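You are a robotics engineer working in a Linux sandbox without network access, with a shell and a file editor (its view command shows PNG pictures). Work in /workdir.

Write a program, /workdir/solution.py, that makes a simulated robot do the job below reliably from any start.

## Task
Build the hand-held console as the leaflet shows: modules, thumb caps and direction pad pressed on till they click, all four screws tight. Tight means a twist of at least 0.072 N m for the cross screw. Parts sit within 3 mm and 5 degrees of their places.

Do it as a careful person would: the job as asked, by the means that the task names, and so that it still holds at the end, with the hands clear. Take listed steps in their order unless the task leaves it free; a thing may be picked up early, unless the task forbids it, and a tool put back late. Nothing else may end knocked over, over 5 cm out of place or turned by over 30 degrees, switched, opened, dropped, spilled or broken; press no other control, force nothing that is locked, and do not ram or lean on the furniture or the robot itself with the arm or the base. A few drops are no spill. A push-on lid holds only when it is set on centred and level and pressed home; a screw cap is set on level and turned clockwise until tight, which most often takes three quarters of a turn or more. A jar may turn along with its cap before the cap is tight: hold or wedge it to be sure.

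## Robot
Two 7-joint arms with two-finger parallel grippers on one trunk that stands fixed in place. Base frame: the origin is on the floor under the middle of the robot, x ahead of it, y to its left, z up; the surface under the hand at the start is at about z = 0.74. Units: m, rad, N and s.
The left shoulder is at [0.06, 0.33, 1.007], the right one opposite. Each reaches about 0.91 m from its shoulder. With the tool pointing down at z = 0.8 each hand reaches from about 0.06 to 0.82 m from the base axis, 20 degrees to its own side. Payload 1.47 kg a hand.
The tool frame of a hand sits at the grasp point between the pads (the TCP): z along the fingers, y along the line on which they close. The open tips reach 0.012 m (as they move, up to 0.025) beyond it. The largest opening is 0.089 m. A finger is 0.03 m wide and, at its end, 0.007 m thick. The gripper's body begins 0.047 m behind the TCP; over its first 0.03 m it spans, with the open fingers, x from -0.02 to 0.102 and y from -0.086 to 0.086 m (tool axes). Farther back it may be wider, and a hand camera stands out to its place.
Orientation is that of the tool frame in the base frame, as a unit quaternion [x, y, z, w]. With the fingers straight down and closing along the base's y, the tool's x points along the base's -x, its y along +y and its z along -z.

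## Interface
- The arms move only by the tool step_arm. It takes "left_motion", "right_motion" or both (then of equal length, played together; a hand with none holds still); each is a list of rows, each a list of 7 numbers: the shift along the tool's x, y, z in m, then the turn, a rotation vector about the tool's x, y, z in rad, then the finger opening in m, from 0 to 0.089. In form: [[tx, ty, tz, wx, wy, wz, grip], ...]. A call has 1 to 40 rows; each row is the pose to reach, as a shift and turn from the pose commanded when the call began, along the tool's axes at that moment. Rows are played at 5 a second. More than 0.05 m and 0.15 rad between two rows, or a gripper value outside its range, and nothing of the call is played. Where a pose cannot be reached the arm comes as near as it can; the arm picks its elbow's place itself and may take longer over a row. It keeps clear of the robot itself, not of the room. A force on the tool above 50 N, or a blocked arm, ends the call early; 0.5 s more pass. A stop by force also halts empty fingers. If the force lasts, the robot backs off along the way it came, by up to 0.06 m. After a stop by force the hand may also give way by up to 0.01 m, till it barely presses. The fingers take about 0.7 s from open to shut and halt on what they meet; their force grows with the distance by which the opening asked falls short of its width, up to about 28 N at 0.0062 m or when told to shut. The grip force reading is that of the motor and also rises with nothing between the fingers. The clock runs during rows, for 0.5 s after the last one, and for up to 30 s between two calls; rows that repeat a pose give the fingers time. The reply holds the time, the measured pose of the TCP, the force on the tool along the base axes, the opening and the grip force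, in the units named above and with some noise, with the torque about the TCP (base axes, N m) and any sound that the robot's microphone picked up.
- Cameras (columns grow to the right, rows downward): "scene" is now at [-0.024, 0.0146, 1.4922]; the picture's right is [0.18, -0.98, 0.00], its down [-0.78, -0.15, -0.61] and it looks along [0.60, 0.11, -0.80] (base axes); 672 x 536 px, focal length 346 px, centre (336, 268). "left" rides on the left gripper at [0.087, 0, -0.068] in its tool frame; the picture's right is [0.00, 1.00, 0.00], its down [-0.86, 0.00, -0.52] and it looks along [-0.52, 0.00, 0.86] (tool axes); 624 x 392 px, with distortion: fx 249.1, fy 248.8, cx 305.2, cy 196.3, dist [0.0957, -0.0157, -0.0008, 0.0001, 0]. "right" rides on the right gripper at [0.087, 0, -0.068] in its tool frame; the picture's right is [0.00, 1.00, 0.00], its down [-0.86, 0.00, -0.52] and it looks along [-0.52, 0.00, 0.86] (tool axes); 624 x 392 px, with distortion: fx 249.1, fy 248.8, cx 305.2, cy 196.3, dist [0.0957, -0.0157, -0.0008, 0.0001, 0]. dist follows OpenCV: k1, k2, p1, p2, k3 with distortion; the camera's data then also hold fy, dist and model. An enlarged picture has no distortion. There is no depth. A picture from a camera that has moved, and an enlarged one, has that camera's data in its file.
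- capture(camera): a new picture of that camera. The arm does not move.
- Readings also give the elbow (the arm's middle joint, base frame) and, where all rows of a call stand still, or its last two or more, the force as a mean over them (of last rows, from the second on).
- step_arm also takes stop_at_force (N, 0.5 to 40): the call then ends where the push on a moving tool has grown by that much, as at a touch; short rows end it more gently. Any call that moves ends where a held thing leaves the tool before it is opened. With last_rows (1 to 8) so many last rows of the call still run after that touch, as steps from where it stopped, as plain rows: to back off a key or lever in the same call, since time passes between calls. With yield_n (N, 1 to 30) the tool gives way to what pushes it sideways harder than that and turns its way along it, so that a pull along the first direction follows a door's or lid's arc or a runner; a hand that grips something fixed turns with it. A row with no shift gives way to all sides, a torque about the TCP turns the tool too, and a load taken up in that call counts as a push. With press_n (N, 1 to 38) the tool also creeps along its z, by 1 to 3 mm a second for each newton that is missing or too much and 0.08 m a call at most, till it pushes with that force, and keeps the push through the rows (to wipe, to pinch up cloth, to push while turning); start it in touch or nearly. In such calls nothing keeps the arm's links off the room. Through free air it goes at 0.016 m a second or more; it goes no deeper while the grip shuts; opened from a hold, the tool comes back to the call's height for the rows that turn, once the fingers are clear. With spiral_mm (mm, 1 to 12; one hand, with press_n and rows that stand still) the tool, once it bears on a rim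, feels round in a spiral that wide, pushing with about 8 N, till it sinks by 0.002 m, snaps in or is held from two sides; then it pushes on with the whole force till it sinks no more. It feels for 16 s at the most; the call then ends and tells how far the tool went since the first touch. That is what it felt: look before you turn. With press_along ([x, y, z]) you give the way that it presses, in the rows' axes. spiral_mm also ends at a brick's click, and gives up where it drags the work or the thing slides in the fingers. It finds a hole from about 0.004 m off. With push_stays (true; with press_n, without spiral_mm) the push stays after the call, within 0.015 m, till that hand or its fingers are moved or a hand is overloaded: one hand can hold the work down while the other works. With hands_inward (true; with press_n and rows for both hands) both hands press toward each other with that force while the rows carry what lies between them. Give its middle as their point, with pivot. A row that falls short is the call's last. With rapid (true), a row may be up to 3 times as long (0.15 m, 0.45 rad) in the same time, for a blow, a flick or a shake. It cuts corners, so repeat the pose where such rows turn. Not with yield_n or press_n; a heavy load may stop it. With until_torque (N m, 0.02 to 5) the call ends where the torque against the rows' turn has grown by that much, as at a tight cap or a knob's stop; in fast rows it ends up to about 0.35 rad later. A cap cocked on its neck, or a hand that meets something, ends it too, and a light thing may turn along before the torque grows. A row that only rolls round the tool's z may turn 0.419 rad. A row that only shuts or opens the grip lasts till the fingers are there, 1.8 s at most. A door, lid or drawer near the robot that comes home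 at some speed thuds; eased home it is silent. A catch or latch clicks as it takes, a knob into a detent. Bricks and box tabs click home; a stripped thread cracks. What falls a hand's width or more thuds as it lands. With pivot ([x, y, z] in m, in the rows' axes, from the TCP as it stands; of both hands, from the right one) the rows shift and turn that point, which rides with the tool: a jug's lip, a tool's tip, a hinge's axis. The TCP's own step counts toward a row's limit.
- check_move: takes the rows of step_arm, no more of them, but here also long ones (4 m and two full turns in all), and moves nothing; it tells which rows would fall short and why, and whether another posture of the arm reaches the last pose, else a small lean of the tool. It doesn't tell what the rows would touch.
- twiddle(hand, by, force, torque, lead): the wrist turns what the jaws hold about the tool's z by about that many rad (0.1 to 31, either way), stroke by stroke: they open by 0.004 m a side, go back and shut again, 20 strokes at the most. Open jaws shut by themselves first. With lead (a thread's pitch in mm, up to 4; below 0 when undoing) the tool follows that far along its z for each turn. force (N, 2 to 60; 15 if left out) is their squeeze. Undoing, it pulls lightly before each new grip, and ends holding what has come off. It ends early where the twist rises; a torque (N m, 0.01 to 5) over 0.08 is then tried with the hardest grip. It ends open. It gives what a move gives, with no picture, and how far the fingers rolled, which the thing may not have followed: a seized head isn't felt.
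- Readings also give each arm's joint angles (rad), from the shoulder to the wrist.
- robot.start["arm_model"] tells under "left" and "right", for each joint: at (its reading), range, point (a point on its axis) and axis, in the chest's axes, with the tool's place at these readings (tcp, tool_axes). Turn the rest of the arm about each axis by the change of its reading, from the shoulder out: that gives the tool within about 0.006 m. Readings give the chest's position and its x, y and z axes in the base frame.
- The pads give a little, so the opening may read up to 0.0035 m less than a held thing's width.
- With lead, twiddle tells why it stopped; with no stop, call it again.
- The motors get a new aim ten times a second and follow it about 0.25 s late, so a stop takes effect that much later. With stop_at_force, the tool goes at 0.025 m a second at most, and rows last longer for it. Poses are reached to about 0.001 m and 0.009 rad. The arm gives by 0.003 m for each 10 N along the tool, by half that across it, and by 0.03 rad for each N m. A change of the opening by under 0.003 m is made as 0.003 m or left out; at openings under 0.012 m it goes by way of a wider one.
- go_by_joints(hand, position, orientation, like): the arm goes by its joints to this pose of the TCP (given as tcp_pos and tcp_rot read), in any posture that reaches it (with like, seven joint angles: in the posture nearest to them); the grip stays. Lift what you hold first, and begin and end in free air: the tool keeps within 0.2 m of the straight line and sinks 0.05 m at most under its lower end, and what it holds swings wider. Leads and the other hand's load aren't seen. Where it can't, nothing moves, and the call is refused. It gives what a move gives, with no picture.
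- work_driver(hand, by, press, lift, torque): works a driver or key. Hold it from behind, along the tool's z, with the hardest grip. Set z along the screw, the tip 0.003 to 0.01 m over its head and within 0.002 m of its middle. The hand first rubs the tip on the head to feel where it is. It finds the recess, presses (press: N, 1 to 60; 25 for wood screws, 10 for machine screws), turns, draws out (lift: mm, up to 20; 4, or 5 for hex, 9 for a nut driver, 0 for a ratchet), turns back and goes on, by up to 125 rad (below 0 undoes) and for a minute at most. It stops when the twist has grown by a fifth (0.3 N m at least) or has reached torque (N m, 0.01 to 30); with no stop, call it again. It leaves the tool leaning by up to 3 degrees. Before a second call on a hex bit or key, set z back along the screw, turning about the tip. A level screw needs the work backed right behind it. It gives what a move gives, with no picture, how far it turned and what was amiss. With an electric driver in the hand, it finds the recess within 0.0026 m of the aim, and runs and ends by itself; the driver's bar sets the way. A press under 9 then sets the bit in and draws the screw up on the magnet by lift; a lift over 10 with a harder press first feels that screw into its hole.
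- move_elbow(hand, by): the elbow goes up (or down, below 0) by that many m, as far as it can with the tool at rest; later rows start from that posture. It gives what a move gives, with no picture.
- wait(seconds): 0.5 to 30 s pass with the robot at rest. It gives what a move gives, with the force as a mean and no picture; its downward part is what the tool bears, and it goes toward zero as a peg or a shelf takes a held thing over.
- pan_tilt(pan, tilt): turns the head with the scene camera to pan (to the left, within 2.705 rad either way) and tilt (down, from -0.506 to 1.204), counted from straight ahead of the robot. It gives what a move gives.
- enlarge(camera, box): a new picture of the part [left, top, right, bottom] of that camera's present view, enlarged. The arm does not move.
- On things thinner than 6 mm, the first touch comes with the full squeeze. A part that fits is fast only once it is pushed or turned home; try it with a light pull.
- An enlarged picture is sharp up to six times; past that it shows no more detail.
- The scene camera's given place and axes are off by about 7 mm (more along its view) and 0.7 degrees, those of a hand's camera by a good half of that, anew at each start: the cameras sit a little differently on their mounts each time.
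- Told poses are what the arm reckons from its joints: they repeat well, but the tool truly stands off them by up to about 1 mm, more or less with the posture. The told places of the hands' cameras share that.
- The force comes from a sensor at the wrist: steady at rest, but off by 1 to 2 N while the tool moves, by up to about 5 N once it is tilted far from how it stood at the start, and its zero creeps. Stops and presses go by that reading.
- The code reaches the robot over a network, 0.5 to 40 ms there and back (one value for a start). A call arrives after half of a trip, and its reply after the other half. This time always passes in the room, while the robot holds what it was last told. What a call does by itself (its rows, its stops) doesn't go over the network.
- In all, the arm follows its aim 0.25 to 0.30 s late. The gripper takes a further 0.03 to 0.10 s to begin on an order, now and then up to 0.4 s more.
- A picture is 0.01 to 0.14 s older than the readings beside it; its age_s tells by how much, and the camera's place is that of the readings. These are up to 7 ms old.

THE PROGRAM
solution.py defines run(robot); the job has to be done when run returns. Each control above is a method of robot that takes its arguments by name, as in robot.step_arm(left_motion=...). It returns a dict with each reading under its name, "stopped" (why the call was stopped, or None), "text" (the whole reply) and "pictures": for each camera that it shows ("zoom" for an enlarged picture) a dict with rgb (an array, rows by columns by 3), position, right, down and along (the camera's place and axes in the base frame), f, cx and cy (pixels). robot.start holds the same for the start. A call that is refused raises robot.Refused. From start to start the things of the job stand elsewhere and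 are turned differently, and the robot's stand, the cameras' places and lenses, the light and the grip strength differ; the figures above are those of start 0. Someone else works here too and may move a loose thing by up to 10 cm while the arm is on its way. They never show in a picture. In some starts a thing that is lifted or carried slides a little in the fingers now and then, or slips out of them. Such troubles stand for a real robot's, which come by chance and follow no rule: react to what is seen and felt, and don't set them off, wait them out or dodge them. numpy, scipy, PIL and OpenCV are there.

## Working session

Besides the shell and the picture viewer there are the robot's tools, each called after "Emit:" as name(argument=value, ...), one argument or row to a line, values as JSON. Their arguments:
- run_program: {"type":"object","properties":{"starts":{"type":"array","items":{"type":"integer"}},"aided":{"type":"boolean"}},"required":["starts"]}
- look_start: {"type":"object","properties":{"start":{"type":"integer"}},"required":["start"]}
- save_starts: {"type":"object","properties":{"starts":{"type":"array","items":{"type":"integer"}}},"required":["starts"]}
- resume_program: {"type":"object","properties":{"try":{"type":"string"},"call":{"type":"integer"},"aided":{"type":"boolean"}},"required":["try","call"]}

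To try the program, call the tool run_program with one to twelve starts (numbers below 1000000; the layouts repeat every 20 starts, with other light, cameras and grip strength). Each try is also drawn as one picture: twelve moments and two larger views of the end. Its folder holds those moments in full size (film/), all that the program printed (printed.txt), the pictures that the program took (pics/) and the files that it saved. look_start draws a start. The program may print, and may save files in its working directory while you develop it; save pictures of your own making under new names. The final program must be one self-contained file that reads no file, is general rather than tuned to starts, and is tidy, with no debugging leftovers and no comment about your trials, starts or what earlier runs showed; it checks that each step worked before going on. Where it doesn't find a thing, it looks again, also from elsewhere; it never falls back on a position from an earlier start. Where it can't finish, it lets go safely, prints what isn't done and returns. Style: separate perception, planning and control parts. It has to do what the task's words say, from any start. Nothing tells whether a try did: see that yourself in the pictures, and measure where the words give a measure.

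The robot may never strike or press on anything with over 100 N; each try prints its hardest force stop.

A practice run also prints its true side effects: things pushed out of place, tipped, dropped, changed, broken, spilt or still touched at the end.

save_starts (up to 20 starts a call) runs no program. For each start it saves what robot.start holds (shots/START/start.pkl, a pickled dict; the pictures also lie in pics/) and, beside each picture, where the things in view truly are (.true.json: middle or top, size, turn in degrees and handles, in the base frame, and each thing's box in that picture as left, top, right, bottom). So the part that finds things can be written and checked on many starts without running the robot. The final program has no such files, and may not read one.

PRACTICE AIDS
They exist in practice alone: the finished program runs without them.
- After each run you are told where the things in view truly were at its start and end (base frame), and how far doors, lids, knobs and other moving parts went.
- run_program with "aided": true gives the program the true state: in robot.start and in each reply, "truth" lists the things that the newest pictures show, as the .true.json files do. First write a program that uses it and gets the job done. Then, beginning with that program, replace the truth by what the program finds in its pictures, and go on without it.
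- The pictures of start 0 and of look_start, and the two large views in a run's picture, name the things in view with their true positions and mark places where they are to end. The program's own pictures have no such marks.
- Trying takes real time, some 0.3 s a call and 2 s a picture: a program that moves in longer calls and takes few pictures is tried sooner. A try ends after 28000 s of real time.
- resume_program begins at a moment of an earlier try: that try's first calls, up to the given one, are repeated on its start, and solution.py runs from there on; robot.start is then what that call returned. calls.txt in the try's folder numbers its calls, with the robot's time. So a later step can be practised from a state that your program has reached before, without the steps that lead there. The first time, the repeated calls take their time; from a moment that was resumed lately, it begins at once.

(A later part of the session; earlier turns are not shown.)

```bash
cd /workdir && ./ln 057 362 384 220; ./ln 057 425 445 220; ./ln 057 485 540 160
```

```text
 #768 t899 go_b r [0.42 0.62 0.02 1.47 0.4 1.32 -1.18] p [535.8 -14.7 868.] F [0.7 -0.9 -1.3] M [150. 180. -30.] w88.7 g0 
 #769 t900 go_b r [0.39 0.52 0.02 1.6 0.19 0.97 -0.56] p [610.8 -55.4 882.1] F [0. -0.2 -0.3] M [40. 0. -10.] w88.7 g0 
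 #770 t902 go_b r [0.35 0.49 0. 1.71 -0.01 0.56 0.] p [685.3 -96.3 896.4] F [-0.3 0.4 0.6] M [-50. 10. -20.] w88.7 g0 
 recognise screwdriver [771, 772] (739.0 -77.6 737.3 yaw 92.0) q0.82 s356 rating 0.82 moved 
 best_turn screwdriver [773, 774] (738.9 -77.7 737.4 yaw 92.2) q0.85 s303 rating 0.85 moved [-0.06 0.07 0.12 0. 0. 3.31]
> pick screwdriver way 0.55 right w27 slant 0.15 to (738.9 -77.7 737.4 yaw 92.2) [509s]
 #775 t905 go_b r [0.31 0.88 0.02 1.17 -0.07 0.94 -1.24] p [735.5 -111.6 829.5] F [-0.3 0.1 -0.1] M [0. -40. 0.] w88.7 g0 
 #776 t907 step r 2x[0 37.5] p [735.3 -111.5 829.5] F [-0.3 0.1 0.2] M [0. -30. 0.] w37.2 g0 
 track screwdriver [777, 778] (738.9 -77.5 738.9 yaw 92.1) q0.75 s125 moved [0.18 -0.05 1.5 0. 0. -1.75]
 #779 t910 step r 1x[-0.01 0.75 -4.95 0. 0. 0. 37.5] p [734.9 -111.5 834.8] F [-0.1 0.3 -0.1] M [-40. 10. -10.] w37.2 g0 
 #780 t911 step r 2x[50.27 2.83 0.4 0.45 1.87 0.16 37.5] p [736.4 -61.2 834.4] F [0.1 0.1 0.] M [-10. 0. -10.] w37.2 g0 
 #781 t912 step r 3x[0.01 -3.47 22.73 -0.24 0.15 -0.11 37.5] sf5 p [736.4 -60.9 811.8] F [0.1 0.2 0.4] M [-20. 30. -10.] w37.2 g0 
 settle_fit screwdriver [777, 778, 782, 783] (739.0 -77.7 738.4 yaw 92.1) q0.65 s248 moved [-0.2 -0.02 -0.56 0. 0. -1.27]
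 settle_fit screwdriver [782, 783] (738.9 -78.3 737.9 yaw 91.9) q0.62 s132 moved [-0.63 0.1 -0.48 0. 0. -3.34]
 #784 t914 step r 2x[-0.01 -6.51 -0.52 0.01 1.17 1.94 37.5] sf6 p [729.6 -61.3 811.1] F [0.1 -0.1 0.] M [30. 40. 10.] w37.2 g0 
 #785 t920 step r 29x[-0.01 0.05 42.92 -0.21 0.38 0.32 37.5] sf3.5 p [736. -60.4 769.1] F [0. 0.1 0.4] M [-20. 20. -10.] w37.2 g0 
 #786 t922 step r 5x[0 19.] p [736.3 -60.8 769.3] F [-0.1 0.3 0.3] M [-20. 10. -10.] w29.3 g25 
 #787 t924 step r 3x[-0. 0.9 -5.93 0. 0. 0. 19.] sf8 p [736. -61.1 775.7] F [-0.4 0.3 -0.9] M [-40. -40. -10.] w29.3 g25 
 #788 t925 step r 5x[0.11 9.35 -61.91 0. 0. 0. 19.] p [736.1 -60.6 838.9] F [-0.1 0.1 -0.2] M [-10. 10. 0.] w25.6 g2 
setback: the screwdriver slipped out of the fingers
> take_stock [521s]
> clear_hands [521s]
 #789 t927 step r 2x[0 33.6] p [735.8 -60.3 837.6] F [0.1 0.2 0.] M [-20. 20. -10.] w33.3 g0 
 best_turn screwdriver [844, 845, 846] (699.5 -67.4 738.2 yaw 115.7) q0.73 s206 rating 0.73 moved [-0.05 -0.27 0.53 0. 0. 2.57]
> pick screwdriver way 0.32 right w27 slant 0.00 to (699.5 -67.4 738.2 yaw 115.7) [570s]
 #847 t978 go_b r [0.33 0.97 0.03 0.98 -0.03 1.19 -1.66] p [715.2 -98.5 828.3] F [0.1 -0.3 -0.3] M [40. 30. 0.] w88.7 g0 
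 #848 t980 step r 2x[0 39.] p [715.3 -98.6 828.4] F [0.3 -0.1 -0.3] M [20. 50. 0.] w38.8 g0 
 track screwdriver [849, 850] (699.3 -67.5 738.9 yaw 115.7) q0.73 s123 moved [-0.01 0.24 0.73 0. 0. -0.83]
 #851 t983 step r 2x[50.55 -0.17 -2.99 0.7 0.06 -2.43 39.] p [693.2 -53. 831.2] F [0.2 -0.1 -0.4] M [30. 40. -10.] w38.8 g0 
 #852 t984 step r 3x[0.16 0.12 22.13 0.14 1.34 0.09 39.] sf5 p [692.8 -52.9 809.2] F [0.1 0.1 -0.3] M [0. 10. 0.] w38.8 g0 
 settle_fit screwdriver [849, 850, 853, 854] (699.3 -67.5 740.7 yaw 115.6) q0.55 s209 moved [0.08 -0.05 1.79 0. 0. -0.79]
 settle_fit screwdriver [853, 854] (699.0 -66.7 741.4 yaw 115.5) q0.58 s123 moved [0.78 -0.03 0.69 0. 0. -1.08]
 #855 t986 step r 2x[0.05 -0.16 -1.61 -0.99 2.5 1.6 39.] sf6 p [692.9 -52.5 811.3] F [0.2 -0.1 -0.2] M [20. 40. 10.] w38.8 g0 
 #856 t992 step r 29x[-0.07 -0.02 42.11 0.55 -0.63 0.61 39.] sf3.5 p [692.7 -52.3 768.6] F [0.2 -0.1 -0.2] M [30. 40. 0.] w38.8 g0 
 #857 t994 step r 5x[0 19.] p [692.6 -52.2 768.9] F [-0.1 0. 0.] M [40. 30. 0.] w29.3 g25 
 #858 t995 step r 4x[0. 0. -6. 0. 0. 0. 19.] sf8 p [692.3 -52.5 774.3] F [0.2 -0.2 -1.2] M [40. 40. -10.] w29.3 g25 
 #859 t996 step r 4x[0.07 0.06 -59.76 0. 0. 0. 19.] p [693. -52.2 834.8] F [-0.1 -0.1 -1.9] M [30. 0. 10.] w29.3 g24 
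 #860 t997 step r 2x[0 0.] p [692.9 -52.2 834.6] F [0.1 -0.1 -1.1] M [30. 10. 0.] w29.3 g26 
 held_fit screwdriver [861, 862, 863] (699.8 -67.3 805.3 yaw 115.5 tilt 1.0) q0.70 s160 moved [-0.25 0.43 0.77 0.04 16.6 1.6]
 #864 t1001 go_b r [0.53 0.57 0. 1.47 0.38 1.03 -1.47] p [578.4 52.1 911.9] F [-0.3 -0.6 -0.9] M [50. 30. -20.] w0.0 g22 stopped (right hand): the held thing left the tool; the commanded pose is now the measured one STOP
setback: the screwdriver slipped out of the fingers
> take_stock [588s]
> clear_hands [588s]
 #865 t1002 step r 2x[0 8.] p [579.6 55. 913.6] F [0.6 -1.1 0.] M [170. 90. 20.] w8.0 g0 
 #915 t1053 go_b l [-1.19 -0.34 -0.01 2.28 0.01 1.19 -0.] p [199. 679.8 1001.1] F [-0.1 -0.2 0.] M [40. 0. 20.] w88.7 g0 
 #916 t1055 go_b r [-0.56 -0.61 -0. 2.61 -0.02 1.1 -0.13] p [313.8 -496.7 960.1] F [0.3 -0.5 -0.2] M [70. 50. -10.] w8.0 g0 
 #917 t1056 go_b r [0.05 -0.33 0.01 2.53 -0.06 0.87 -0.25] p [428.6 -316.7 918.6] F [0. 0. -0.2] M [-10. -10. -10.] w8.0 g0 
 #918 t1058 go_b r [0.39 0.21 0.01 2.08 -0.08 0.75 -0.67] p [542.5 -135.4 876.4] F [0.2 -0.5 -0.1] M [70. 40. 10.] w8.0 g0 
 #919 t1059 go_b r [0.56 0.86 0.02 1.2 -0.06 0.94 -1.3] p [657.4 44.6 834.2] F [0.1 -0.1 -0.1] M [30. 20. -10.] w8.0 g0 
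 #920 t1061 step r 2x[0 37.5] p [656.9 44.6 834.7] F [0.2 -0.1 0.1] M [20. 30. 0.] w36.9 g0 
 track screwdriver [921, 922] (650.0 77.2 738.9 yaw 109.0) q0.69 s116 moved [-0.68 1.18 -0.61 0. 0. 2.55]
 #923 t1064 step r 2x[49.63 1.66 0.1 -3.59 -0.03 -0.49 37.5] p [642.5 91.3 834.6] F [0.4 0. 0.] M [0. 30. 10.] w36.9 g0 
 #924 t1065 step r 3x[0.28 -3.33 22.78 0.5 1.43 -0.14 37.5] sf5 p [642.4 92.1 811.5] F [0.2 -0.1 0.2] M [20. 40. 20.] w36.9 g0 
 settle_fit screwdriver [921, 922, 925, 926] (649.9 76.7 738.0 yaw 108.8) q0.64 s241 moved [-0.38 0.18 -0.9 0. 0. -2.17]
 settle_fit screwdriver [925, 926] (650.0 76.3 737.7 yaw 108.9) q0.71 s150 moved [-0.42 0.05 -0.24 0. 0. 0.29]
 #927 t1067 step r 2x[-0.49 -6.16 -0.4 2.79 0.57 2.14 37.5] sf6 p [636.6 89.7 810.8] F [0.2 -0.2 0.2] M [20. 30. 10.] w36.9 g0 
 #928 t1073 step r 29x[-0.02 0.06 42.89 0.61 0.51 0.35 37.5] sf3.5 p [643.5 91.2 769.3] F [0. -0.1 0.5] M [10. 10. -10.] w36.9 g0 
 #929 t1075 step r 5x[0 19.] p [643.1 92. 768.9] F [0.1 0.1 0.4] M [40. 50. 10.] w28.9 g25 
 #930 t1076 step r 4x[-0. 0.9 -5.93 0. 0. 0. 19.] sf8 p [642.7 92.2 774.6] F [0.4 -0.3 -0.6] M [40. 70. 10.] w28.9 g25 
 #931 t1078 step r 5x[-0.07 9.42 -61.67 0. 0. 0. 19.] p [643.3 91.2 837.] F [-0.1 -0.3 -1.1] M [40. -20. 20.] w28.9 g25 
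 #932 t1078 step r 2x[0 0.] p [642.8 91.3 837.2] F [0.3 -0.1 -0.7] M [20. 50. 0.] w28.9 g25 
 held_fit screwdriver [933, 934, 935] (650.1 76.4 806.2 yaw 108.5 tilt 0.6) q0.76 s164 moved [-0.1 0.27 0.13 0.32 3.47 5.42]
 #936 t1082 go_b r [0.59 0.18 0.05 2.01 0.79 0.72 -1.5] p [479.9 73.1 955.1] F [1.4 -1.4 -0.4] M [130. 180. 120.] w28.9 g25 
 held_fit screwdriver [937, 938, 939] (477.7 77.1 920.7 yaw 90.7 tilt 37.1) q0.71 s152 moved [0.06 -0.09 0.04 -0.14 0.84 -1.82]
> pass_over right left (479.4 70.5 929.7 yaw 90.2 tilt 50.1) (0.0 0.0 74.5 yaw 0.0 tilt 180.0) [656s]
 #940 t1085 go_b l [-0.68 -0.57 -0.01 2.44 0.42 1.4 0.59] p [339.3 441.1 1021.9] F [0.4 0.1 0.4] M [-20. 60. 10.] w88.7 g0 
 #941 t1087 go_b l [-0.12 -0.14 -0. 2.17 0.89 1.37 1.14] p [478.2 205.2 1041.7] F [0.4 0.4 1.] M [20. 0. 60.] w88.7 g0 
 #942 t1089 step l 2x[0 60.] p [478.1 204. 1041.6] F [0.3 0.4 1.1] M [30. -10. 60.] w60.0 g0 
 #943 t1090 step l 1x[-0.52 0.22 0.35 0.46 -1.12 -0.28 60.] p [479.1 203.1 1041.6] F [0.3 0.5 0.9] M [0. -10. 70.] w60.0 g0 
 blade_fit [944, 945] q0.74 c0.04 tip moved [-3.2 -2.39 0.01]
 #946 t1091 step l 4x[-1.48 1.08 39.01 -0.99 -1.52 -2.82 60.] p [479.8 172.6 1018.1] F [0.4 0.7 0.8] M [-30. 0. 60.] w60.0 g0 
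 blade_fit [947, 948, 949] q0.70 c0.06 tip moved [0.1 0.11 0.03]
 #950 t1095 step l 13x[-0.12 -0.02 60.09 -1.2 0.25 0.77 60.] sf4 p [479.9 126.4 979.5] F [0.5 0.5 0.8] M [-10. 10. 60.] w60.0 g0 
 #951 t1096 step l 2x[0 0.] p [479.4 126.2 979.3] F [-0.1 0.5 0.8] M [90. -20. 210.] w34.0 g28 
 #952 t1097 step r 2x[0 53.9] p [480.1 72.9 955.4] F [1.2 -1.6 0.1] M [170. 150. 110.] w53.6 g0 
 #953 t1099 step r 8x[-0. 0. -80. 0. 0. 0. 53.9] p [479.9 25.9 1020.5] F [1.1 -1.4 0.2] M [150. 140. 100.] w53.6 g0 
 #954 t1101 go_b r [-0.19 -0.89 -0.01 2.68 0.3 1.19 -0.52] p [340.2 -325.6 1011.1] F [0.3 -0.7 0.6] M [60. 80. 40.] w53.6 g0 
 #955 t1103 go_b r [-1.19 -0.34 0.01 2.28 0. 1.2 0.01] p [200.2 -678.6 1001.6] F [0.1 -0.2 -0.1] M [30. 20. -10.] w53.6 g0 
> feel_plate left screw [671s]
> hover left screw [671s]
 #956 t1105 go_b l [0.09 -0.04 0.21 2.09 0.5 1.19 0.54] p [454.8 108.4 980.9] F [0.1 0.1 -0.1] M [40. -20. 80.] w34.0 g27 
 #957 t1106 go_b l [0.52 -0.1 0.05 2.1 0. 1.14 -0.01] p [431.9 89.2 982.7] F [0. -0.2 -0.6] M [30. 20. 30.] w34.0 g28 
 track front shell [958, 959] (399.0 188.3 755.0 yaw 83.4 tilt 0.2) q0.89 s117 moved [0.47 0.29 0.19 0.52 -4.15 -2.1]
 blade_fit [960] q0.89 c0.12 tip moved [-0.53 -0.45 0.08]
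 #961 t1107 step l 1x[0.85 -0.16 -0.63 -0.08 0.58 -0.37 0.] p [432.9 89.5 983.3] F [0. -0.2 -0.6] M [30. 10. 30.] w34.0 g28 
 #962 t1108 step l 2x[0.07 0.19 12.46 0.68 0.55 0.36 0.] sf5 p [432.7 88.5 970.7] F [0. -0.3 -0.6] M [40. 10. 30.] w34.0 g28 
 track front shell [963, 964] (399.0 188.6 754.7 yaw 83.5 tilt 0.4) q0.96 s112 moved [0.27 0.01 -0.33 -5.46 -4.04 0.36]
 blade_fit [965] q0.89 c0.11 tip moved [-0.01 0.02 0.04]
 #966 t1109 step l 2x[-0.25 -0.16 2.42 -1.22 0.86 -1.61 0.] sf6 p [432.6 88.4 968.8] F [0.1 -0.2 -0.6] M [30. 10. 40.] w34.0 g27 
 #967 t1110 step l 2x[0 0.] p [432.6 88.4 969.] F [0.1 -0.3 -0.5] M [40. 20. 30.] w34.0 g28 
 #968 t1115 step l 34x[0.01 -0. 20. 0. 0. 0. 0.] sf2 p [433.3 88.4 958.1] F [0.1 -0.3 0.2] M [50. 10. 30.] w34.0 g28 STOP20
 #969 t1117 step l 6x[-0.04 0.01 -17. 0. 0. 0. 0.] p [432.9 89.3 975.6] F [0.1 -0.2 -0.8] M [30. 20. 30.] w34.0 g28 
> hover left screw [681s]
 #970 t1117 step l 1x[-0.01 0. -6.32 0. 0. 0. 0.] p [433.1 89.3 981.4] F [0. -0.3 -0.7] M [40. 10. 30.] w34.0 g27 
 #971 t1118 step l 1x[5.95 13.17 -4.47 0.33 2.1 27.95 0.] p [431. 74.7 985.4] F [0.1 -0.2 -0.5] M [30. 20. 30.] w34.0 g27 
 track front shell [972, 973] (399.1 188.4 753.9 yaw 83.5 tilt 0.3) q0.93 s128 moved [-0.15 -0.13 -0.73 -3.92 -4.22 0.91]
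 blade_fit [974] q0.91 c0.13 tip moved [0.07 0.19 0.05]
 #975 t1119 step l 1x[0.14 0.06 3.95 1.04 -0.89 -0.24 0.] p [430.9 74.9 982.2] F [0.1 -0.4 -0.5] M [50. 20. 40.] w34.0 g27 
 #976 t1120 step l 1x[0.04 0.06 8.58 -1.05 -1.03 0.35 0.] sf5 p [430.7 74.8 972.9] F [0.1 -0.2 -0.7] M [30. 20. 40.] w34.0 g28 
 track front shell [977, 978] (399.2 189.0 754.1 yaw 83.4 tilt 0.6) q0.99 s104 moved [0.63 -0.07 0.2 -9.85 -5.61 -1.65]
```

```bash
cd /workdir && grep -h -c "" /dev/null; for f in runs/04[6-9]*/log.txt runs/05*/log.txt; do n=$(grep -c "^> pick" $f); d=$(grep -c "^> pick screwdriver" $f); echo "$(dirname $f | cut -c6-) picks $n driver $d: $(grep 'slipped\|slid in' $f | sed 's/setback: the //; s/ slipped out of the fingers//' | tr '\n' ',')"; done
```

```text
0
046_start0 picks 2 driver 1: 
047_start0 picks 5 driver 1: 
048_start0 picks 2 driver 1: 
049_start1 picks 11 driver 0: 
049_start2 picks 16 driver 0: screw,
049_start4 picks 23 driver 1: speaker,battery,
049_start5 picks 19 driver 1: 
050_start1 picks 1 driver 0: 
051_start1 picks 0 driver 0: 
052_start23 picks 18 driver 0: 
052_start26 picks 21 driver 1: battery,
052_start27 picks 8 driver 0: 
052_start28 picks 18 driver 1: 
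052_start29 picks 7 driver 0: 
052_start30 picks 9 driver 0: 
052_start31 picks 20 driver 1: 
052_start32 picks 22 driver 1: 
053_start28 picks 0 driver 0: 
054_start30 picks 3 driver 0: 
055_start30 picks 0 driver 0: 
056_start30 picks 2 driver 0: 
057_start23 picks 12 driver 3: screwdriver,screwdriver,
```

```bash
cd /workdir && ./mk m1 && cp -r src /workdir/src_058
```

```text
(no output)
```

Emit:
run_program(
  starts=[33,34,35,36,37,38,39,20,21,22,47,49],
)

```text
start 33: the program ran to its end; ended at 758 s after 698 calls; force stops 0; side effects: none; picture: runs/058_start33/film.png
truly, at the start (base frame, m): beige back shell middle [0.614, 0.165, 0.76], turned -90.0 degrees; silver flat battery middle [0.536, -0.179, 0.745], turned -34.0 degrees; green main board middle [0.75, 0.169, 0.77], turned 79.0 degrees; black screen middle [0.707, 0.435, 0.757], turned -91.0 degrees; teal front shell middle [0.5, 0.457, 0.754], turned -108.0 degrees; round speaker middle [0.484, 0.128, 0.744], turned -74.0 degrees; round speaker middle [0.48, 0.075, 0.744], turned -75.0 degrees; blue processor module middle [0.535, -0.038, 0.747], turned 59.0 degrees; red amplifier module middle [0.449, -0.102, 0.747], turned 110.0 degrees; black thumb cap middle [0.644, -0.022, 0.748], turned 33.0 degrees; black thumb cap middle [0.601, -0.117, 0.748], turned 19.0 degrees; orange direction pad middle [0.441, -0.219, 0.747], turned -169.0 degrees; cross screw middle [0.424, 0.106, 0.744], turned 108.0 degrees; cross screw middle [0.71, -0.194, 0.744], turned -3.0 degrees; cross screw middle [0.594, -0.242, 0.744], turned 24.0 degrees; cross screw middle [0.554, -0.104, 0.744], turned -143.0 degrees
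truly, at the end (base frame, m): beige back shell middle [0.335, -0.088, 0.76], turned -91.0 degrees; silver flat battery middle [0.343, -0.088, 0.748], turned -91.0 degrees; green main board middle [0.339, -0.088, 0.769], turned -91.0 degrees; black screen middle [0.707, 0.435, 0.757], turned -91.0 degrees; teal front shell middle [0.501, 0.457, 0.754], turned -108.0 degrees; round speaker middle [0.304, -0.146, 0.747], turned -44.0 degrees; round speaker middle [0.304, -0.03, 0.747], turned -46.0 degrees; blue processor module middle [0.339, -0.064, 0.763], turned -91.0 degrees; red amplifier module middle [0.339, -0.121, 0.763], turned -90.0 degrees; black thumb cap middle [0.644, -0.022, 0.748], turned 33.0 degrees; black thumb cap middle [0.601, -0.117, 0.748], turned 19.0 degrees; orange direction pad middle [0.441, -0.219, 0.747], turned -169.0 degrees; cross screw middle [0.423, 0.105, 0.744], turned 143.0 degrees; cross screw middle [0.71, -0.194, 0.744], turned -3.0 degrees; cross screw middle [0.594, -0.242, 0.744], turned 24.0 degrees; cross screw middle [0.554, -0.104, 0.744], turned -143.0 degrees
setback: the fingers met something beside the screen
setback: the fingers met something beside the screen
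setback: the fingers met something beside the screen
setback: the fingers met something beside the screen
setback: the screen is no longer where it was
FAILED fit the screen

start 34: the program ran to its end; ended at 1674 s after 1190 calls; force stops 0; side effects: none; picture: runs/058_start34/film.png
truly, at the start (base frame, m): beige back shell middle [0.564, 0.065, 0.76], turned -90.0 degrees; silver flat battery middle [0.33, -0.285, 0.745], turned 75.0 degrees; green main board middle [0.703, 0.05, 0.77], turned -84.0 degrees; black screen middle [0.725, 0.267, 0.757], turned -91.0 degrees; teal front shell middle [0.402, 0.365, 0.754], turned 15.0 degrees; round speaker middle [0.454, -0.007, 0.744], turned 115.0 degrees; round speaker middle [0.552, -0.1, 0.744], turned 144.0 degrees; blue processor module middle [0.529, -0.168, 0.747], turned 7.0 degrees; red amplifier module middle [0.523, -0.295, 0.747], turned 67.0 degrees; black thumb cap middle [0.343, -0.135, 0.748], turned -112.0 degrees; black thumb cap middle [0.645, -0.362, 0.748], turned -81.0 degrees; orange direction pad middle [0.564, -0.225, 0.747], turned 166.0 degrees; cross screw middle [0.477, -0.301, 0.744], turned -145.0 degrees; cross screw middle [0.671, 0.206, 0.744], turned 73.0 degrees; cross screw middle [0.65, -0.291, 0.744], turned 177.0 degrees; cross screw middle [0.634, -0.218, 0.744], turned 127.0 degrees
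truly, at the end (base frame, m): beige back shell middle [0.335, 0.035, 0.76], turned -90.0 degrees; silver flat battery middle [0.343, 0.035, 0.748], turned -90.0 degrees; green main board middle [0.339, 0.035, 0.769], turned -90.0 degrees; black screen middle [0.339, 0.035, 0.774], turned -90.0 degrees; teal front shell middle [0.335, 0.035, 0.769], turned -90.0 degrees; round speaker middle [0.304, -0.023, 0.747], turned 25.0 degrees; round speaker middle [0.304, 0.093, 0.747], turned 54.0 degrees; blue processor module middle [0.339, 0.059, 0.763], turned -90.0 degrees; red amplifier module middle [0.339, 0.001, 0.763], turned -90.0 degrees; black thumb cap middle [0.358, 0.12, 0.785], turned -82.0 degrees; black thumb cap middle [0.357, -0.052, 0.785], turned -36.0 degrees; orange direction pad middle [0.323, 0.121, 0.782], turned -91.0 degrees; cross screw middle [0.38, -0.076, 0.781], turned 79.0 degrees; cross screw middle [0.289, -0.076, 0.781], turned 97.0 degrees; cross screw middle [0.381, 0.145, 0.781], turned 92.0 degrees; processor chip middle [0.524, 0.665, 0.749], turned -90.0 degrees
setback: the battery does not sit in its place
DONE

start 35: the program ran to its end; ended at 1783 s after 1276 calls; force stops 0; side effects: none; picture: runs/058_start35/film.png
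truly, at the start (base frame, m): beige back shell middle [0.475, 0.231, 0.76], turned 178.0 degrees; silver flat battery middle [0.371, 0.11, 0.745], turned 81.0 degrees; green main board middle [0.699, 0.104, 0.768], turned -105.0 degrees; black screen middle [0.713, 0.302, 0.757], turned -98.0 degrees; teal front shell middle [0.423, 0.401, 0.754], turned -174.0 degrees; round speaker middle [0.533, -0.19, 0.744], turned -77.0 degrees; round speaker middle [0.555, -0.299, 0.744], turned -127.0 degrees; blue processor module middle [0.483, 0.042, 0.747], turned -164.0 degrees; red amplifier module middle [0.591, -0.135, 0.747], turned -66.0 degrees; black thumb cap middle [0.531, -0.028, 0.748], turned -175.0 degrees; black thumb cap middle [0.476, -0.245, 0.748], turned 46.0 degrees; orange direction pad middle [0.644, -0.231, 0.747], turned -19.0 degrees; cross screw middle [0.523, -0.088, 0.744], turned -89.0 degrees; cross screw middle [0.561, 0.032, 0.744], turned 47.0 degrees; cross screw middle [0.386, -0.306, 0.744], turned -83.0 degrees; cross screw middle [0.348, -0.27, 0.744], turned -88.0 degrees
truly, at the end (base frame, m): beige back shell middle [0.369, -0.088, 0.76], turned 117.0 degrees; silver flat battery middle [0.362, -0.092, 0.748], turned 118.0 degrees; green main board middle [0.366, -0.09, 0.769], turned 117.0 degrees; black screen middle [0.365, -0.09, 0.774], turned 117.0 degrees; teal front shell middle [0.369, -0.088, 0.769], turned 117.0 degrees; round speaker middle [0.37, -0.023, 0.747], turned -78.0 degrees; blue processor module middle [0.377, -0.112, 0.763], turned 118.0 degrees; red amplifier module middle [0.35, -0.061, 0.763], turned 118.0 degrees; black thumb cap middle [0.388, -0.175, 0.785], turned -178.0 degrees; black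 thumb cap middle [0.309, -0.023, 0.785], turned 104.0 degrees; orange direction pad middle [0.419, -0.159, 0.782], turned 28.0 degrees; cross screw middle [0.278, -0.011, 0.781], turned 132.0 degrees; cross screw middle [0.38, -0.207, 0.781], turned -119.0 degrees; cross screw middle [0.461, -0.165, 0.781], turned 170.0 degrees; processor chip middle [0.524, 0.715, 0.749], turned -90.0 degrees; black memory chip middle [0.524, 0.63, 0.745], turned 0.0 degrees
setback: the screw is no longer where it was
DONE

start 36: the program ran to its end; ended at 1295 s after 1133 calls; force stops 0; side effects: none; picture: runs/058_start36/film.png
truly, at the start (base frame, m): beige back shell middle [0.628, -0.042, 0.76], turned -93.0 degrees; silver flat battery middle [0.432, -0.038, 0.745], turned 98.0 degrees; green main board middle [0.753, -0.006, 0.77], turned -87.0 degrees; black screen middle [0.744, 0.199, 0.757], turned -100.0 degrees; teal front shell middle [0.567, 0.262, 0.754], turned -134.0 degrees; round speaker middle [0.567, -0.204, 0.744], turned 133.0 degrees; round speaker middle [0.637, -0.358, 0.744], turned 18.0 degrees; blue processor module middle [0.545, -0.371, 0.747], turned 79.0 degrees; red amplifier module middle [0.38, -0.359, 0.747], turned 84.0 degrees; black thumb cap middle [0.47, -0.345, 0.748], turned -98.0 degrees; black thumb cap middle [0.422, -0.102, 0.748], turned 131.0 degrees; orange direction pad middle [0.514, -0.085, 0.747], turned -51.0 degrees; cross screw middle [0.631, -0.203, 0.744], turned -169.0 degrees; cross screw middle [0.542, -0.009, 0.744], turned -120.0 degrees; cross screw middle [0.562, -0.282, 0.744], turned 21.0 degrees; cross screw middle [0.766, -0.432, 0.744], turned -170.0 degrees
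truly, at the end (base frame, m): beige back shell middle [0.43, 0.093, 0.76], turned -34.0 degrees; silver flat battery middle [0.434, 0.1, 0.748], turned -34.0 degrees; green main board middle [0.432, 0.096, 0.769], turned -33.0 degrees; black screen middle [0.432, 0.097, 0.774], turned -33.0 degrees; teal front shell middle [0.43, 0.093, 0.769], turned -34.0 degrees; round speaker middle [0.461, 0.035, 0.747], turned -170.0 degrees; round speaker middle [0.364, 0.099, 0.747], turned 75.0 degrees; blue processor module middle [0.412, 0.11, 0.763], turned -33.0 degrees; black thumb cap middle [0.47, -0.345, 0.748], turned -98.0 degrees; black thumb cap middle [0.422, -0.102, 0.748], turned 131.0 degrees; orange direction pad middle [0.514, -0.085, 0.747], turned -51.0 degrees; cross screw middle [0.497, -0.006, 0.785], turned -64.0 degrees; cross screw middle [0.543, -0.01, 0.744], turned -85.0 degrees; cross screw middle [0.313, 0.116, 0.785], turned -67.0 degrees; cross screw middle [0.548, 0.07, 0.785], turned -95.0 degrees
setback: the battery slipped out of the fingers
setback: the amplifier module has slid in the fingers
setback: the screw is no longer where it was
setback: the screw is no longer where it was
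setback: the screw is no longer where it was
setback: the fingers did not close on the screw
setback: the fingers did not close on the screw
FAILED fit the screw

start 37: the program ran to its end; ended at 867 s after 755 calls; force stops 0; side effects: none; picture: runs/058_start37/film.png
truly, at the start (base frame, m): beige back shell middle [0.576, 0.028, 0.76], turned -88.0 degrees; silver flat battery middle [0.683, 0.043, 0.745], turned 179.0 degrees; green main board middle [0.753, -0.008, 0.77], turned 83.0 degrees; black screen middle [0.718, 0.22, 0.757], turned -88.0 degrees; teal front shell middle [0.59, 0.326, 0.754], turned -96.0 degrees; round speaker middle [0.637, -0.134, 0.744], turned 33.0 degrees; round speaker middle [0.441, -0.159, 0.744], turned -63.0 degrees; blue processor module middle [0.636, -0.331, 0.747], turned -13.0 degrees; red amplifier module middle [0.412, -0.292, 0.747], turned 70.0 degrees; black thumb cap middle [0.657, -0.199, 0.748], turned -20.0 degrees; black thumb cap middle [0.703, -0.306, 0.748], turned -118.0 degrees; orange direction pad middle [0.575, -0.278, 0.747], turned -170.0 degrees; cross screw middle [0.511, -0.189, 0.744], turned -27.0 degrees; cross screw middle [0.572, -0.236, 0.744], turned 119.0 degrees; cross screw middle [0.482, -0.28, 0.744], turned -167.0 degrees; cross screw middle [0.447, -0.109, 0.744], turned 155.0 degrees
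truly, at the end (base frame, m): beige back shell middle [0.362, 0.037, 0.76], turned -89.0 degrees; silver flat battery middle [0.369, 0.038, 0.748], turned -89.0 degrees; green main board middle [0.365, 0.037, 0.769], turned -89.0 degrees; black screen middle [0.718, 0.22, 0.757], turned -88.0 degrees; teal front shell middle [0.59, 0.326, 0.754], turned -96.0 degrees; round speaker middle [0.33, 0.094, 0.747], turned 4.0 degrees; round speaker middle [0.332, -0.021, 0.747], turned -92.0 degrees; blue processor module middle [0.365, 0.061, 0.763], turned -89.0 degrees; red amplifier module middle [0.366, 0.004, 0.763], turned -89.0 degrees; black thumb cap middle [0.657, -0.199, 0.748], turned -20.0 degrees; black thumb cap middle [0.703, -0.306, 0.748], turned -118.0 degrees; orange direction pad middle [0.575, -0.278, 0.747], turned -170.0 degrees; cross screw middle [0.511, -0.189, 0.744], turned -27.0 degrees; cross screw middle [0.572, -0.236, 0.744], turned 119.0 degrees; cross screw middle [0.482, -0.28, 0.744], turned -167.0 degrees; cross screw middle [0.447, -0.109, 0.744], turned 155.0 degrees
setback: the fingers met something beside the screen
setback: the fingers met something beside the screen
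setback: the fingers met something beside the screen
setback: the screen is no longer where it was
setback: the screen is no longer where it was
FAILED fit the screen

start 38: the program ran to its end; ended at 393 s after 381 calls; force stops 0; side effects: none; picture: runs/058_start38/film.png
truly, at the start (base frame, m): beige back shell middle [0.678, 0.112, 0.76], turned -91.0 degrees; silver flat battery middle [0.549, 0.217, 0.745], turned 97.0 degrees; green main board middle [0.809, 0.086, 0.771], turned 84.0 degrees; black screen middle [0.744, 0.317, 0.757], turned -95.0 degrees; teal front shell middle [0.511, 0.415, 0.754], turned 74.0 degrees; round speaker middle [0.602, -0.07, 0.744], turned 71.0 degrees; round speaker middle [0.513, 0.073, 0.744], turned -116.0 degrees; blue processor module middle [0.642, -0.225, 0.747], turned -67.0 degrees; red amplifier module middle [0.511, -0.372, 0.747], turned 172.0 degrees; black thumb cap middle [0.747, -0.183, 0.748], turned -94.0 degrees; black thumb cap middle [0.669, -0.324, 0.748], turned 164.0 degrees; orange direction pad middle [0.543, 0.008, 0.747], turned -177.0 degrees; cross screw middle [0.589, 0.156, 0.744], turned 152.0 degrees; cross screw middle [0.684, -0.164, 0.744], turned -89.0 degrees; cross screw middle [0.62, -0.137, 0.744], turned -156.0 degrees; cross screw middle [0.64, -0.063, 0.744], turned 162.0 degrees
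truly, at the end (base frame, m): beige back shell middle [0.408, -0.09, 0.76], turned -91.0 degrees; silver flat battery middle [0.415, -0.09, 0.748], turned -91.0 degrees; green main board middle [0.809, 0.086, 0.771], turned 84.0 degrees; black screen middle [0.744, 0.317, 0.757], turned -95.0 degrees; teal front shell middle [0.511, 0.415, 0.754], turned 74.0 degrees; round speaker middle [0.376, -0.147, 0.747], turned 101.0 degrees; round speaker middle [0.378, -0.032, 0.747], turned -86.0 degrees; blue processor module middle [0.642, -0.225, 0.747], turned -67.0 degrees; red amplifier module middle [0.511, -0.372, 0.747], turned 172.0 degrees; black thumb cap middle [0.747, -0.183, 0.748], turned -94.0 degrees; black thumb cap middle [0.669, -0.324, 0.748], turned 164.0 degrees; orange direction pad middle [0.543, 0.008, 0.747], turned -177.0 degrees; cross screw middle [0.589, 0.155, 0.744], turned -172.0 degrees; cross screw middle [0.684, -0.164, 0.744], turned -89.0 degrees; cross screw middle [0.62, -0.137, 0.744], turned -156.0 degrees; cross screw middle [0.64, -0.063, 0.744], turned 162.0 degrees
setback: no hand can bring the main board to its place
setback: no hand can bring the main board to its place
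setback: no hand can bring the main board to its place
setback: no hand can bring the main board to its place
setback: no hand can bring the main board to its place
FAILED fit the main board

start 39: the program ran to its end; ended at 1839 s after 1388 calls; force stops 0; side effects: none; picture: runs/058_start39/film.png
truly, at the start (base frame, m): beige back shell middle [0.56, 0.169, 0.76], turned -24.0 degrees; silver flat battery middle [0.673, -0.207, 0.745], turned -129.0 degrees; green main board middle [0.749, 0.176, 0.77], turned -93.0 degrees; black screen middle [0.742, 0.361, 0.757], turned -85.0 degrees; teal front shell middle [0.544, 0.416, 0.754], turned 59.0 degrees; round speaker middle [0.555, -0.053, 0.744], turned -139.0 degrees; round speaker middle [0.645, -0.074, 0.744], turned 114.0 degrees; blue processor module middle [0.493, 0.026, 0.747], turned 51.0 degrees; red amplifier module middle [0.604, -0.149, 0.747], turned 171.0 degrees; black thumb cap middle [0.555, -0.003, 0.748], turned 67.0 degrees; black thumb cap middle [0.684, -0.14, 0.748], turned -49.0 degrees; orange direction pad middle [0.68, -0.293, 0.747], turned -98.0 degrees; cross screw middle [0.51, -0.104, 0.744], turned 78.0 degrees; cross screw middle [0.443, -0.153, 0.744], turned -163.0 degrees; cross screw middle [0.664, 0.049, 0.744], turned 62.0 degrees; cross screw middle [0.65, -0.014, 0.744], turned 33.0 degrees
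truly, at the end (base frame, m): beige back shell middle [0.379, 0.009, 0.76], turned -88.0 degrees; silver flat battery middle [0.387, 0.009, 0.748], turned -88.0 degrees; green main board middle [0.382, 0.008, 0.769], turned -88.0 degrees; black screen middle [0.383, 0.008, 0.774], turned -88.0 degrees; teal front shell middle [0.379, 0.009, 0.769], turned -88.0 degrees; round speaker middle [0.35, -0.051, 0.747], turned -167.0 degrees; round speaker middle [0.346, 0.065, 0.747], turned 87.0 degrees; blue processor module middle [0.381, 0.032, 0.763], turned -88.0 degrees; red amplifier module middle [0.384, -0.024, 0.763], turned -87.0 degrees; black thumb cap middle [0.398, 0.095, 0.785], turned 69.0 degrees; black thumb cap middle [0.405, -0.077, 0.785], turned -47.0 degrees; orange direction pad middle [0.363, 0.094, 0.782], turned 2.0 degrees; cross screw middle [0.42, 0.121, 0.781], turned 70.0 degrees; cross screw middle [0.429, -0.1, 0.781], turned 168.0 degrees; cross screw middle [0.328, 0.117, 0.781], turned 154.0 degrees; panel trestle middle [0.564, -0.737, 0.755], turned -90.0 degrees
setback: the front shell does not sit in its place
setback: the screw is not driven home
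setback: the screw is not driven home
DONE

start 20: the program ran to its end; ended at 561 s after 603 calls; force stops 0; side effects: none; picture: runs/058_start20/film.png
truly, at the start (base frame, m): beige back shell middle [0.573, 0.107, 0.76], turned -92.0 degrees; silver flat battery middle [0.385, -0.046, 0.745], turned 127.0 degrees; green main board middle [0.687, 0.122, 0.77], turned -90.0 degrees; black screen middle [0.631, 0.345, 0.757], turned -59.0 degrees; teal front shell middle [0.445, 0.411, 0.754], turned -63.0 degrees; round speaker middle [0.665, -0.2, 0.744], turned 134.0 degrees; round speaker middle [0.461, -0.31, 0.744], turned 36.0 degrees; blue processor module middle [0.424, 0.12, 0.747], turned -41.0 degrees; red amplifier module middle [0.542, -0.322, 0.747], turned -96.0 degrees; black thumb cap middle [0.591, -0.218, 0.748], turned -160.0 degrees; black thumb cap middle [0.413, -0.238, 0.748], turned -40.0 degrees; orange direction pad middle [0.518, -0.083, 0.747], turned 13.0 degrees; cross screw middle [0.744, 0.202, 0.744], turned 135.0 degrees; cross screw middle [0.656, -0.18, 0.744], turned 110.0 degrees; cross screw middle [0.765, -0.036, 0.744], turned -73.0 degrees; cross screw middle [0.606, -0.064, 0.744], turned 73.0 degrees
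truly, at the end (base frame, m): beige back shell middle [0.573, 0.107, 0.76], turned -92.0 degrees; silver flat battery middle [0.385, -0.046, 0.745], turned 127.0 degrees; green main board middle [0.687, 0.122, 0.77], turned -90.0 degrees; black screen middle [0.631, 0.345, 0.757], turned -59.0 degrees; teal front shell middle [0.445, 0.411, 0.754], turned -63.0 degrees; round speaker middle [0.541, 0.067, 0.751], turned 100.0 degrees; round speaker middle [0.544, 0.165, 0.747], turned 34.0 degrees; blue processor module middle [0.424, 0.12, 0.747], turned -41.0 degrees; red amplifier module middle [0.542, -0.322, 0.747], turned -96.0 degrees; black thumb cap middle [0.591, -0.218, 0.748], turned -160.0 degrees; black thumb cap middle [0.413, -0.238, 0.748], turned -40.0 degrees; orange direction pad middle [0.518, -0.083, 0.747], turned 13.0 degrees; cross screw middle [0.744, 0.202, 0.744], turned 135.0 degrees; cross screw middle [0.765, -0.036, 0.744], turned -73.0 degrees; cross screw middle [0.606, -0.064, 0.744], turned 73.0 degrees; processor chip middle [0.524, 0.715, 0.749], turned -90.0 degrees
setback: the speaker slipped out of the fingers
setback: no speaker is to be seen
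setback: the speaker is no longer where it was
setback: no speaker is to be seen
setback: no speaker is to be seen
FAILED fit the speaker

start 21: the program ran to its end; ended at 1709 s after 1208 calls; force stops 0; side effects: none; picture: runs/058_start21/film.png
truly, at the start (base frame, m): beige back shell middle [0.572, 0.199, 0.76], turned -85.0 degrees; silver flat battery middle [0.568, -0.144, 0.745], turned -102.0 degrees; green main board middle [0.699, 0.168, 0.77], turned -96.0 degrees; black screen middle [0.715, 0.398, 0.757], turned -88.0 degrees; teal front shell middle [0.604, 0.471, 0.754], turned 90.0 degrees; round speaker middle [0.502, -0.144, 0.744], turned 49.0 degrees; round speaker middle [0.596, -0.274, 0.744], turned 82.0 degrees; blue processor module middle [0.406, 0.185, 0.747], turned -146.0 degrees; red amplifier module middle [0.395, -0.17, 0.747], turned 154.0 degrees; black thumb cap middle [0.576, -0.038, 0.748], turned 74.0 degrees; black thumb cap middle [0.297, -0.178, 0.748], turned -53.0 degrees; orange direction pad middle [0.659, -0.207, 0.747], turned 99.0 degrees; cross screw middle [0.551, -0.082, 0.744], turned -97.0 degrees; cross screw middle [0.48, -0.227, 0.744], turned -100.0 degrees; cross screw middle [0.529, 0.033, 0.744], turned -155.0 degrees; cross screw middle [0.637, -0.329, 0.744], turned -132.0 degrees
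truly, at the end (base frame, m): beige back shell middle [0.339, 0.005, 0.76], turned -97.0 degrees; silver flat battery middle [0.347, 0.005, 0.748], turned -97.0 degrees; green main board middle [0.343, 0.005, 0.769], turned -97.0 degrees; black screen middle [0.343, 0.005, 0.774], turned 83.0 degrees; teal front shell middle [0.339, 0.005, 0.769], turned -97.0 degrees; round speaker middle [0.302, -0.048, 0.747], turned 13.0 degrees; blue processor module middle [0.346, 0.029, 0.763], turned -97.0 degrees; black thumb cap middle [0.351, -0.082, 0.785], turned 51.0 degrees; black thumb cap middle [0.373, 0.088, 0.785], turned -29.0 degrees; orange direction pad middle [0.338, 0.093, 0.782], turned 173.0 degrees; cross screw middle [0.307, 0.121, 0.781], turned 98.0 degrees; cross screw middle [0.281, -0.099, 0.781], turned 83.0 degrees; cross screw middle [0.372, -0.11, 0.781], turned 157.0 degrees; panel trestle middle [0.514, -0.737, 0.755], turned -90.0 degrees; black memory chip middle [0.524, 0.68, 0.745], turned 0.0 degrees; processor chip middle [0.524, 0.765, 0.749], turned -90.0 degrees
setback: the screwdriver is not where the other hand holds it out
DONE

start 22: the program ran to its end; ended at 605 s after 524 calls; force stops 0; side effects: none; picture: runs/058_start22/film.png
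truly, at the start (base frame, m): beige back shell middle [0.42, 0.087, 0.76], turned -23.0 degrees; silver flat battery middle [0.636, -0.401, 0.745], turned 118.0 degrees; green main board middle [0.694, 0.071, 0.77], turned -90.0 degrees; black screen middle [0.681, 0.26, 0.757], turned -90.0 degrees; teal front shell middle [0.496, 0.369, 0.754], turned -47.0 degrees; round speaker middle [0.437, -0.086, 0.744], turned -67.0 degrees; round speaker middle [0.515, -0.103, 0.744], turned 67.0 degrees; blue processor module middle [0.527, -0.264, 0.747], turned 144.0 degrees; red amplifier module middle [0.627, 0.047, 0.747], turned 80.0 degrees; black thumb cap middle [0.62, -0.034, 0.748], turned 156.0 degrees; black thumb cap middle [0.525, -0.371, 0.748], turned -161.0 degrees; orange direction pad middle [0.425, -0.182, 0.747], turned 126.0 degrees; cross screw middle [0.482, -0.2, 0.744], turned 9.0 degrees; cross screw middle [0.6, 0.158, 0.744], turned 68.0 degrees; cross screw middle [0.705, -0.066, 0.744], turned 133.0 degrees; cross screw middle [0.603, -0.321, 0.744], turned -145.0 degrees
truly, at the end (base frame, m): beige back shell middle [0.416, 0.082, 0.76], turned -24.0 degrees; silver flat battery middle [0.42, 0.089, 0.748], turned -24.0 degrees; green main board middle [0.352, -0.06, 0.756], turned 30.0 degrees; black screen middle [0.681, 0.26, 0.757], turned -90.0 degrees; teal front shell middle [0.496, 0.369, 0.754], turned -47.0 degrees; round speaker middle [0.457, 0.03, 0.747], turned -32.0 degrees; round speaker middle [0.351, 0.078, 0.747], turned 102.0 degrees; blue processor module middle [0.527, -0.264, 0.747], turned 144.0 degrees; red amplifier module middle [0.381, -0.043, 0.753], turned 31.0 degrees; black thumb cap middle [0.62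, -0.034, 0.748], turned 156.0 degrees; black thumb cap middle [0.525, -0.371, 0.748], turned -161.0 degrees; orange direction pad middle [0.425, -0.182, 0.747], turned 126.0 degrees; cross screw middle [0.482, -0.2, 0.744], turned 9.0 degrees; cross screw middle [0.601, 0.158, 0.744], turned 32.0 degrees; cross screw middle [0.705, -0.066, 0.744], turned 133.0 degrees; cross screw middle [0.603, -0.321, 0.744], turned -145.0 degrees
setback: the amplifier module does not click home
setback: the console is no longer where it was
setback: the amplifier module is no longer where it was
setback: the fingers met something beside the amplifier module
setback: the fingers met something beside the amplifier module
FAILED fit the amplifier module

start 47: the program ran to its end; ended at 1969 s after 1455 calls; force stops 0; side effects: none; picture: runs/058_start47/film.png
truly, at the start (base frame, m): beige back shell middle [0.611, 0.173, 0.76], turned -85.0 degrees; silver flat battery middle [0.572, -0.184, 0.745], turned -147.0 degrees; green main board middle [0.761, 0.142, 0.768], turned 79.0 degrees; black screen middle [0.773, 0.403, 0.757], turned -93.0 degrees; teal front shell middle [0.53, 0.492, 0.754], turned 100.0 degrees; round speaker middle [0.709, -0.164, 0.744], turned -51.0 degrees; round speaker middle [0.51, 0.046, 0.744], turned -64.0 degrees; blue processor module middle [0.497, 0.219, 0.747], turned -44.0 degrees; red amplifier module middle [0.381, -0.145, 0.747], turned -100.0 degrees; black thumb cap middle [0.539, -0.122, 0.748], turned 55.0 degrees; black thumb cap middle [0.587, -0.043, 0.748], turned 79.0 degrees; orange direction pad middle [0.64, -0.212, 0.747], turned 91.0 degrees; cross screw middle [0.357, -0.036, 0.744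], turned 155.0 degrees; cross screw middle [0.408, 0.117, 0.744], turned 131.0 degrees; cross screw middle [0.51, 0.12, 0.744], turned -72.0 degrees; cross screw middle [0.529, -0.318, 0.744], turned -135.0 degrees
truly, at the end (base frame, m): beige back shell middle [0.603, 0.176, 0.76], turned -85.0 degrees; silver flat battery middle [0.611, 0.177, 0.748], turned -86.0 degrees; green main board middle [0.606, 0.176, 0.769], turned -85.0 degrees; black screen middle [0.607, 0.177, 0.774], turned -85.0 degrees; teal front shell middle [0.603, 0.176, 0.769], turned -85.0 degrees; round speaker middle [0.567, 0.232, 0.747], turned 42.0 degrees; round speaker middle [0.577, 0.116, 0.747], turned -29.0 degrees; blue processor module middle [0.604, 0.2, 0.763], turned -85.0 degrees; red amplifier module middle [0.609, 0.143, 0.763], turned -85.0 degrees; black thumb cap middle [0.618, 0.264, 0.785], turned 74.0 degrees; black thumb cap middle [0.632, 0.092, 0.785], turned 83.0 degrees; orange direction pad middle [0.584, 0.261, 0.782], turned 94.0 degrees; cross screw middle [0.566, 0.062, 0.781], turned -130.0 degrees; cross screw middle [0.549, 0.283, 0.781], turned -159.0 degrees; cross screw middle [0.657, 0.069, 0.781], turned 33.0 degrees; panel trestle middle [0.564, -0.737, 0.755], turned -90.0 degrees
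setback: the screw is no longer where it was
setback: the screw is not driven home
setback: the direction pad slipped out of the fingers
DONE

start 49: the program ran to its end; ended at 674 s after 600 calls; force stops 0; side effects: none; picture: runs/058_start49/film.png
truly, at the start (base frame, m): beige back shell middle [0.451, 0.111, 0.76], turned -23.0 degrees; silver flat battery middle [0.651, -0.087, 0.745], turned 92.0 degrees; green main board middle [0.735, 0.077, 0.77], turned -71.0 degrees; black screen middle [0.728, 0.27, 0.757], turned -94.0 degrees; teal front shell middle [0.492, 0.353, 0.754], turned 180.0 degrees; round speaker middle [0.426, -0.328, 0.744], turned -137.0 degrees; round speaker middle [0.5, -0.131, 0.744], turned 86.0 degrees; blue processor module middle [0.463, -0.07, 0.747], turned 173.0 degrees; red amplifier module middle [0.728, -0.403, 0.747], turned -92.0 degrees; black thumb cap middle [0.589, -0.208, 0.748], turned 178.0 degrees; black thumb cap middle [0.646, -0.181, 0.748], turned 65.0 degrees; orange direction pad middle [0.604, -0.279, 0.747], turned -61.0 degrees; cross screw middle [0.819, -0.349, 0.744], turned 17.0 degrees; cross screw middle [0.529, -0.044, 0.744], turned 71.0 degrees; cross screw middle [0.585, -0.353, 0.744], turned -91.0 degrees; cross screw middle [0.388, -0.134, 0.744], turned -83.0 degrees
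truly, at the end (base frame, m): beige back shell middle [0.451, 0.11, 0.76], turned -23.0 degrees; silver flat battery middle [0.454, 0.117, 0.748], turned -23.0 degrees; green main board middle [0.377, 0.025, 0.777], turned -58.0 degrees; black screen middle [0.728, 0.27, 0.757], turned -94.0 degrees; teal front shell middle [0.492, 0.353, 0.754], turned 180.0 degrees; round speaker middle [0.386, 0.105, 0.747], turned -72.0 degrees; round speaker middle [0.492, 0.059, 0.747], turned 123.0 degrees; blue processor module middle [0.465, -0.071, 0.747], turned 174.0 degrees; red amplifier module middle [0.327, -0.093, 0.747], turned -58.0 degrees; black thumb cap middle [0.589, -0.208, 0.748], turned 178.0 degrees; black thumb cap middle [0.646, -0.181, 0.748], turned 65.0 degrees; orange direction pad middle [0.604, -0.279, 0.747], turned -61.0 degrees; cross screw middle [0.819, -0.349, 0.744], turned 17.0 degrees; cross screw middle [0.529, -0.044, 0.744], turned 71.0 degrees; cross screw middle [0.585, -0.353, 0.744], turned -91.0 degrees; cross screw middle [0.389, -0.134, 0.744], turned -47.0 degrees
setback: the speaker is no longer where it was
setback: the amplifier module does not click home
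setback: the console is no longer where it was
setback: the console is no longer where it was
setback: the console is no longer where it was
setback: the hand met something on its way down
FAILED fit the amplifier module
```

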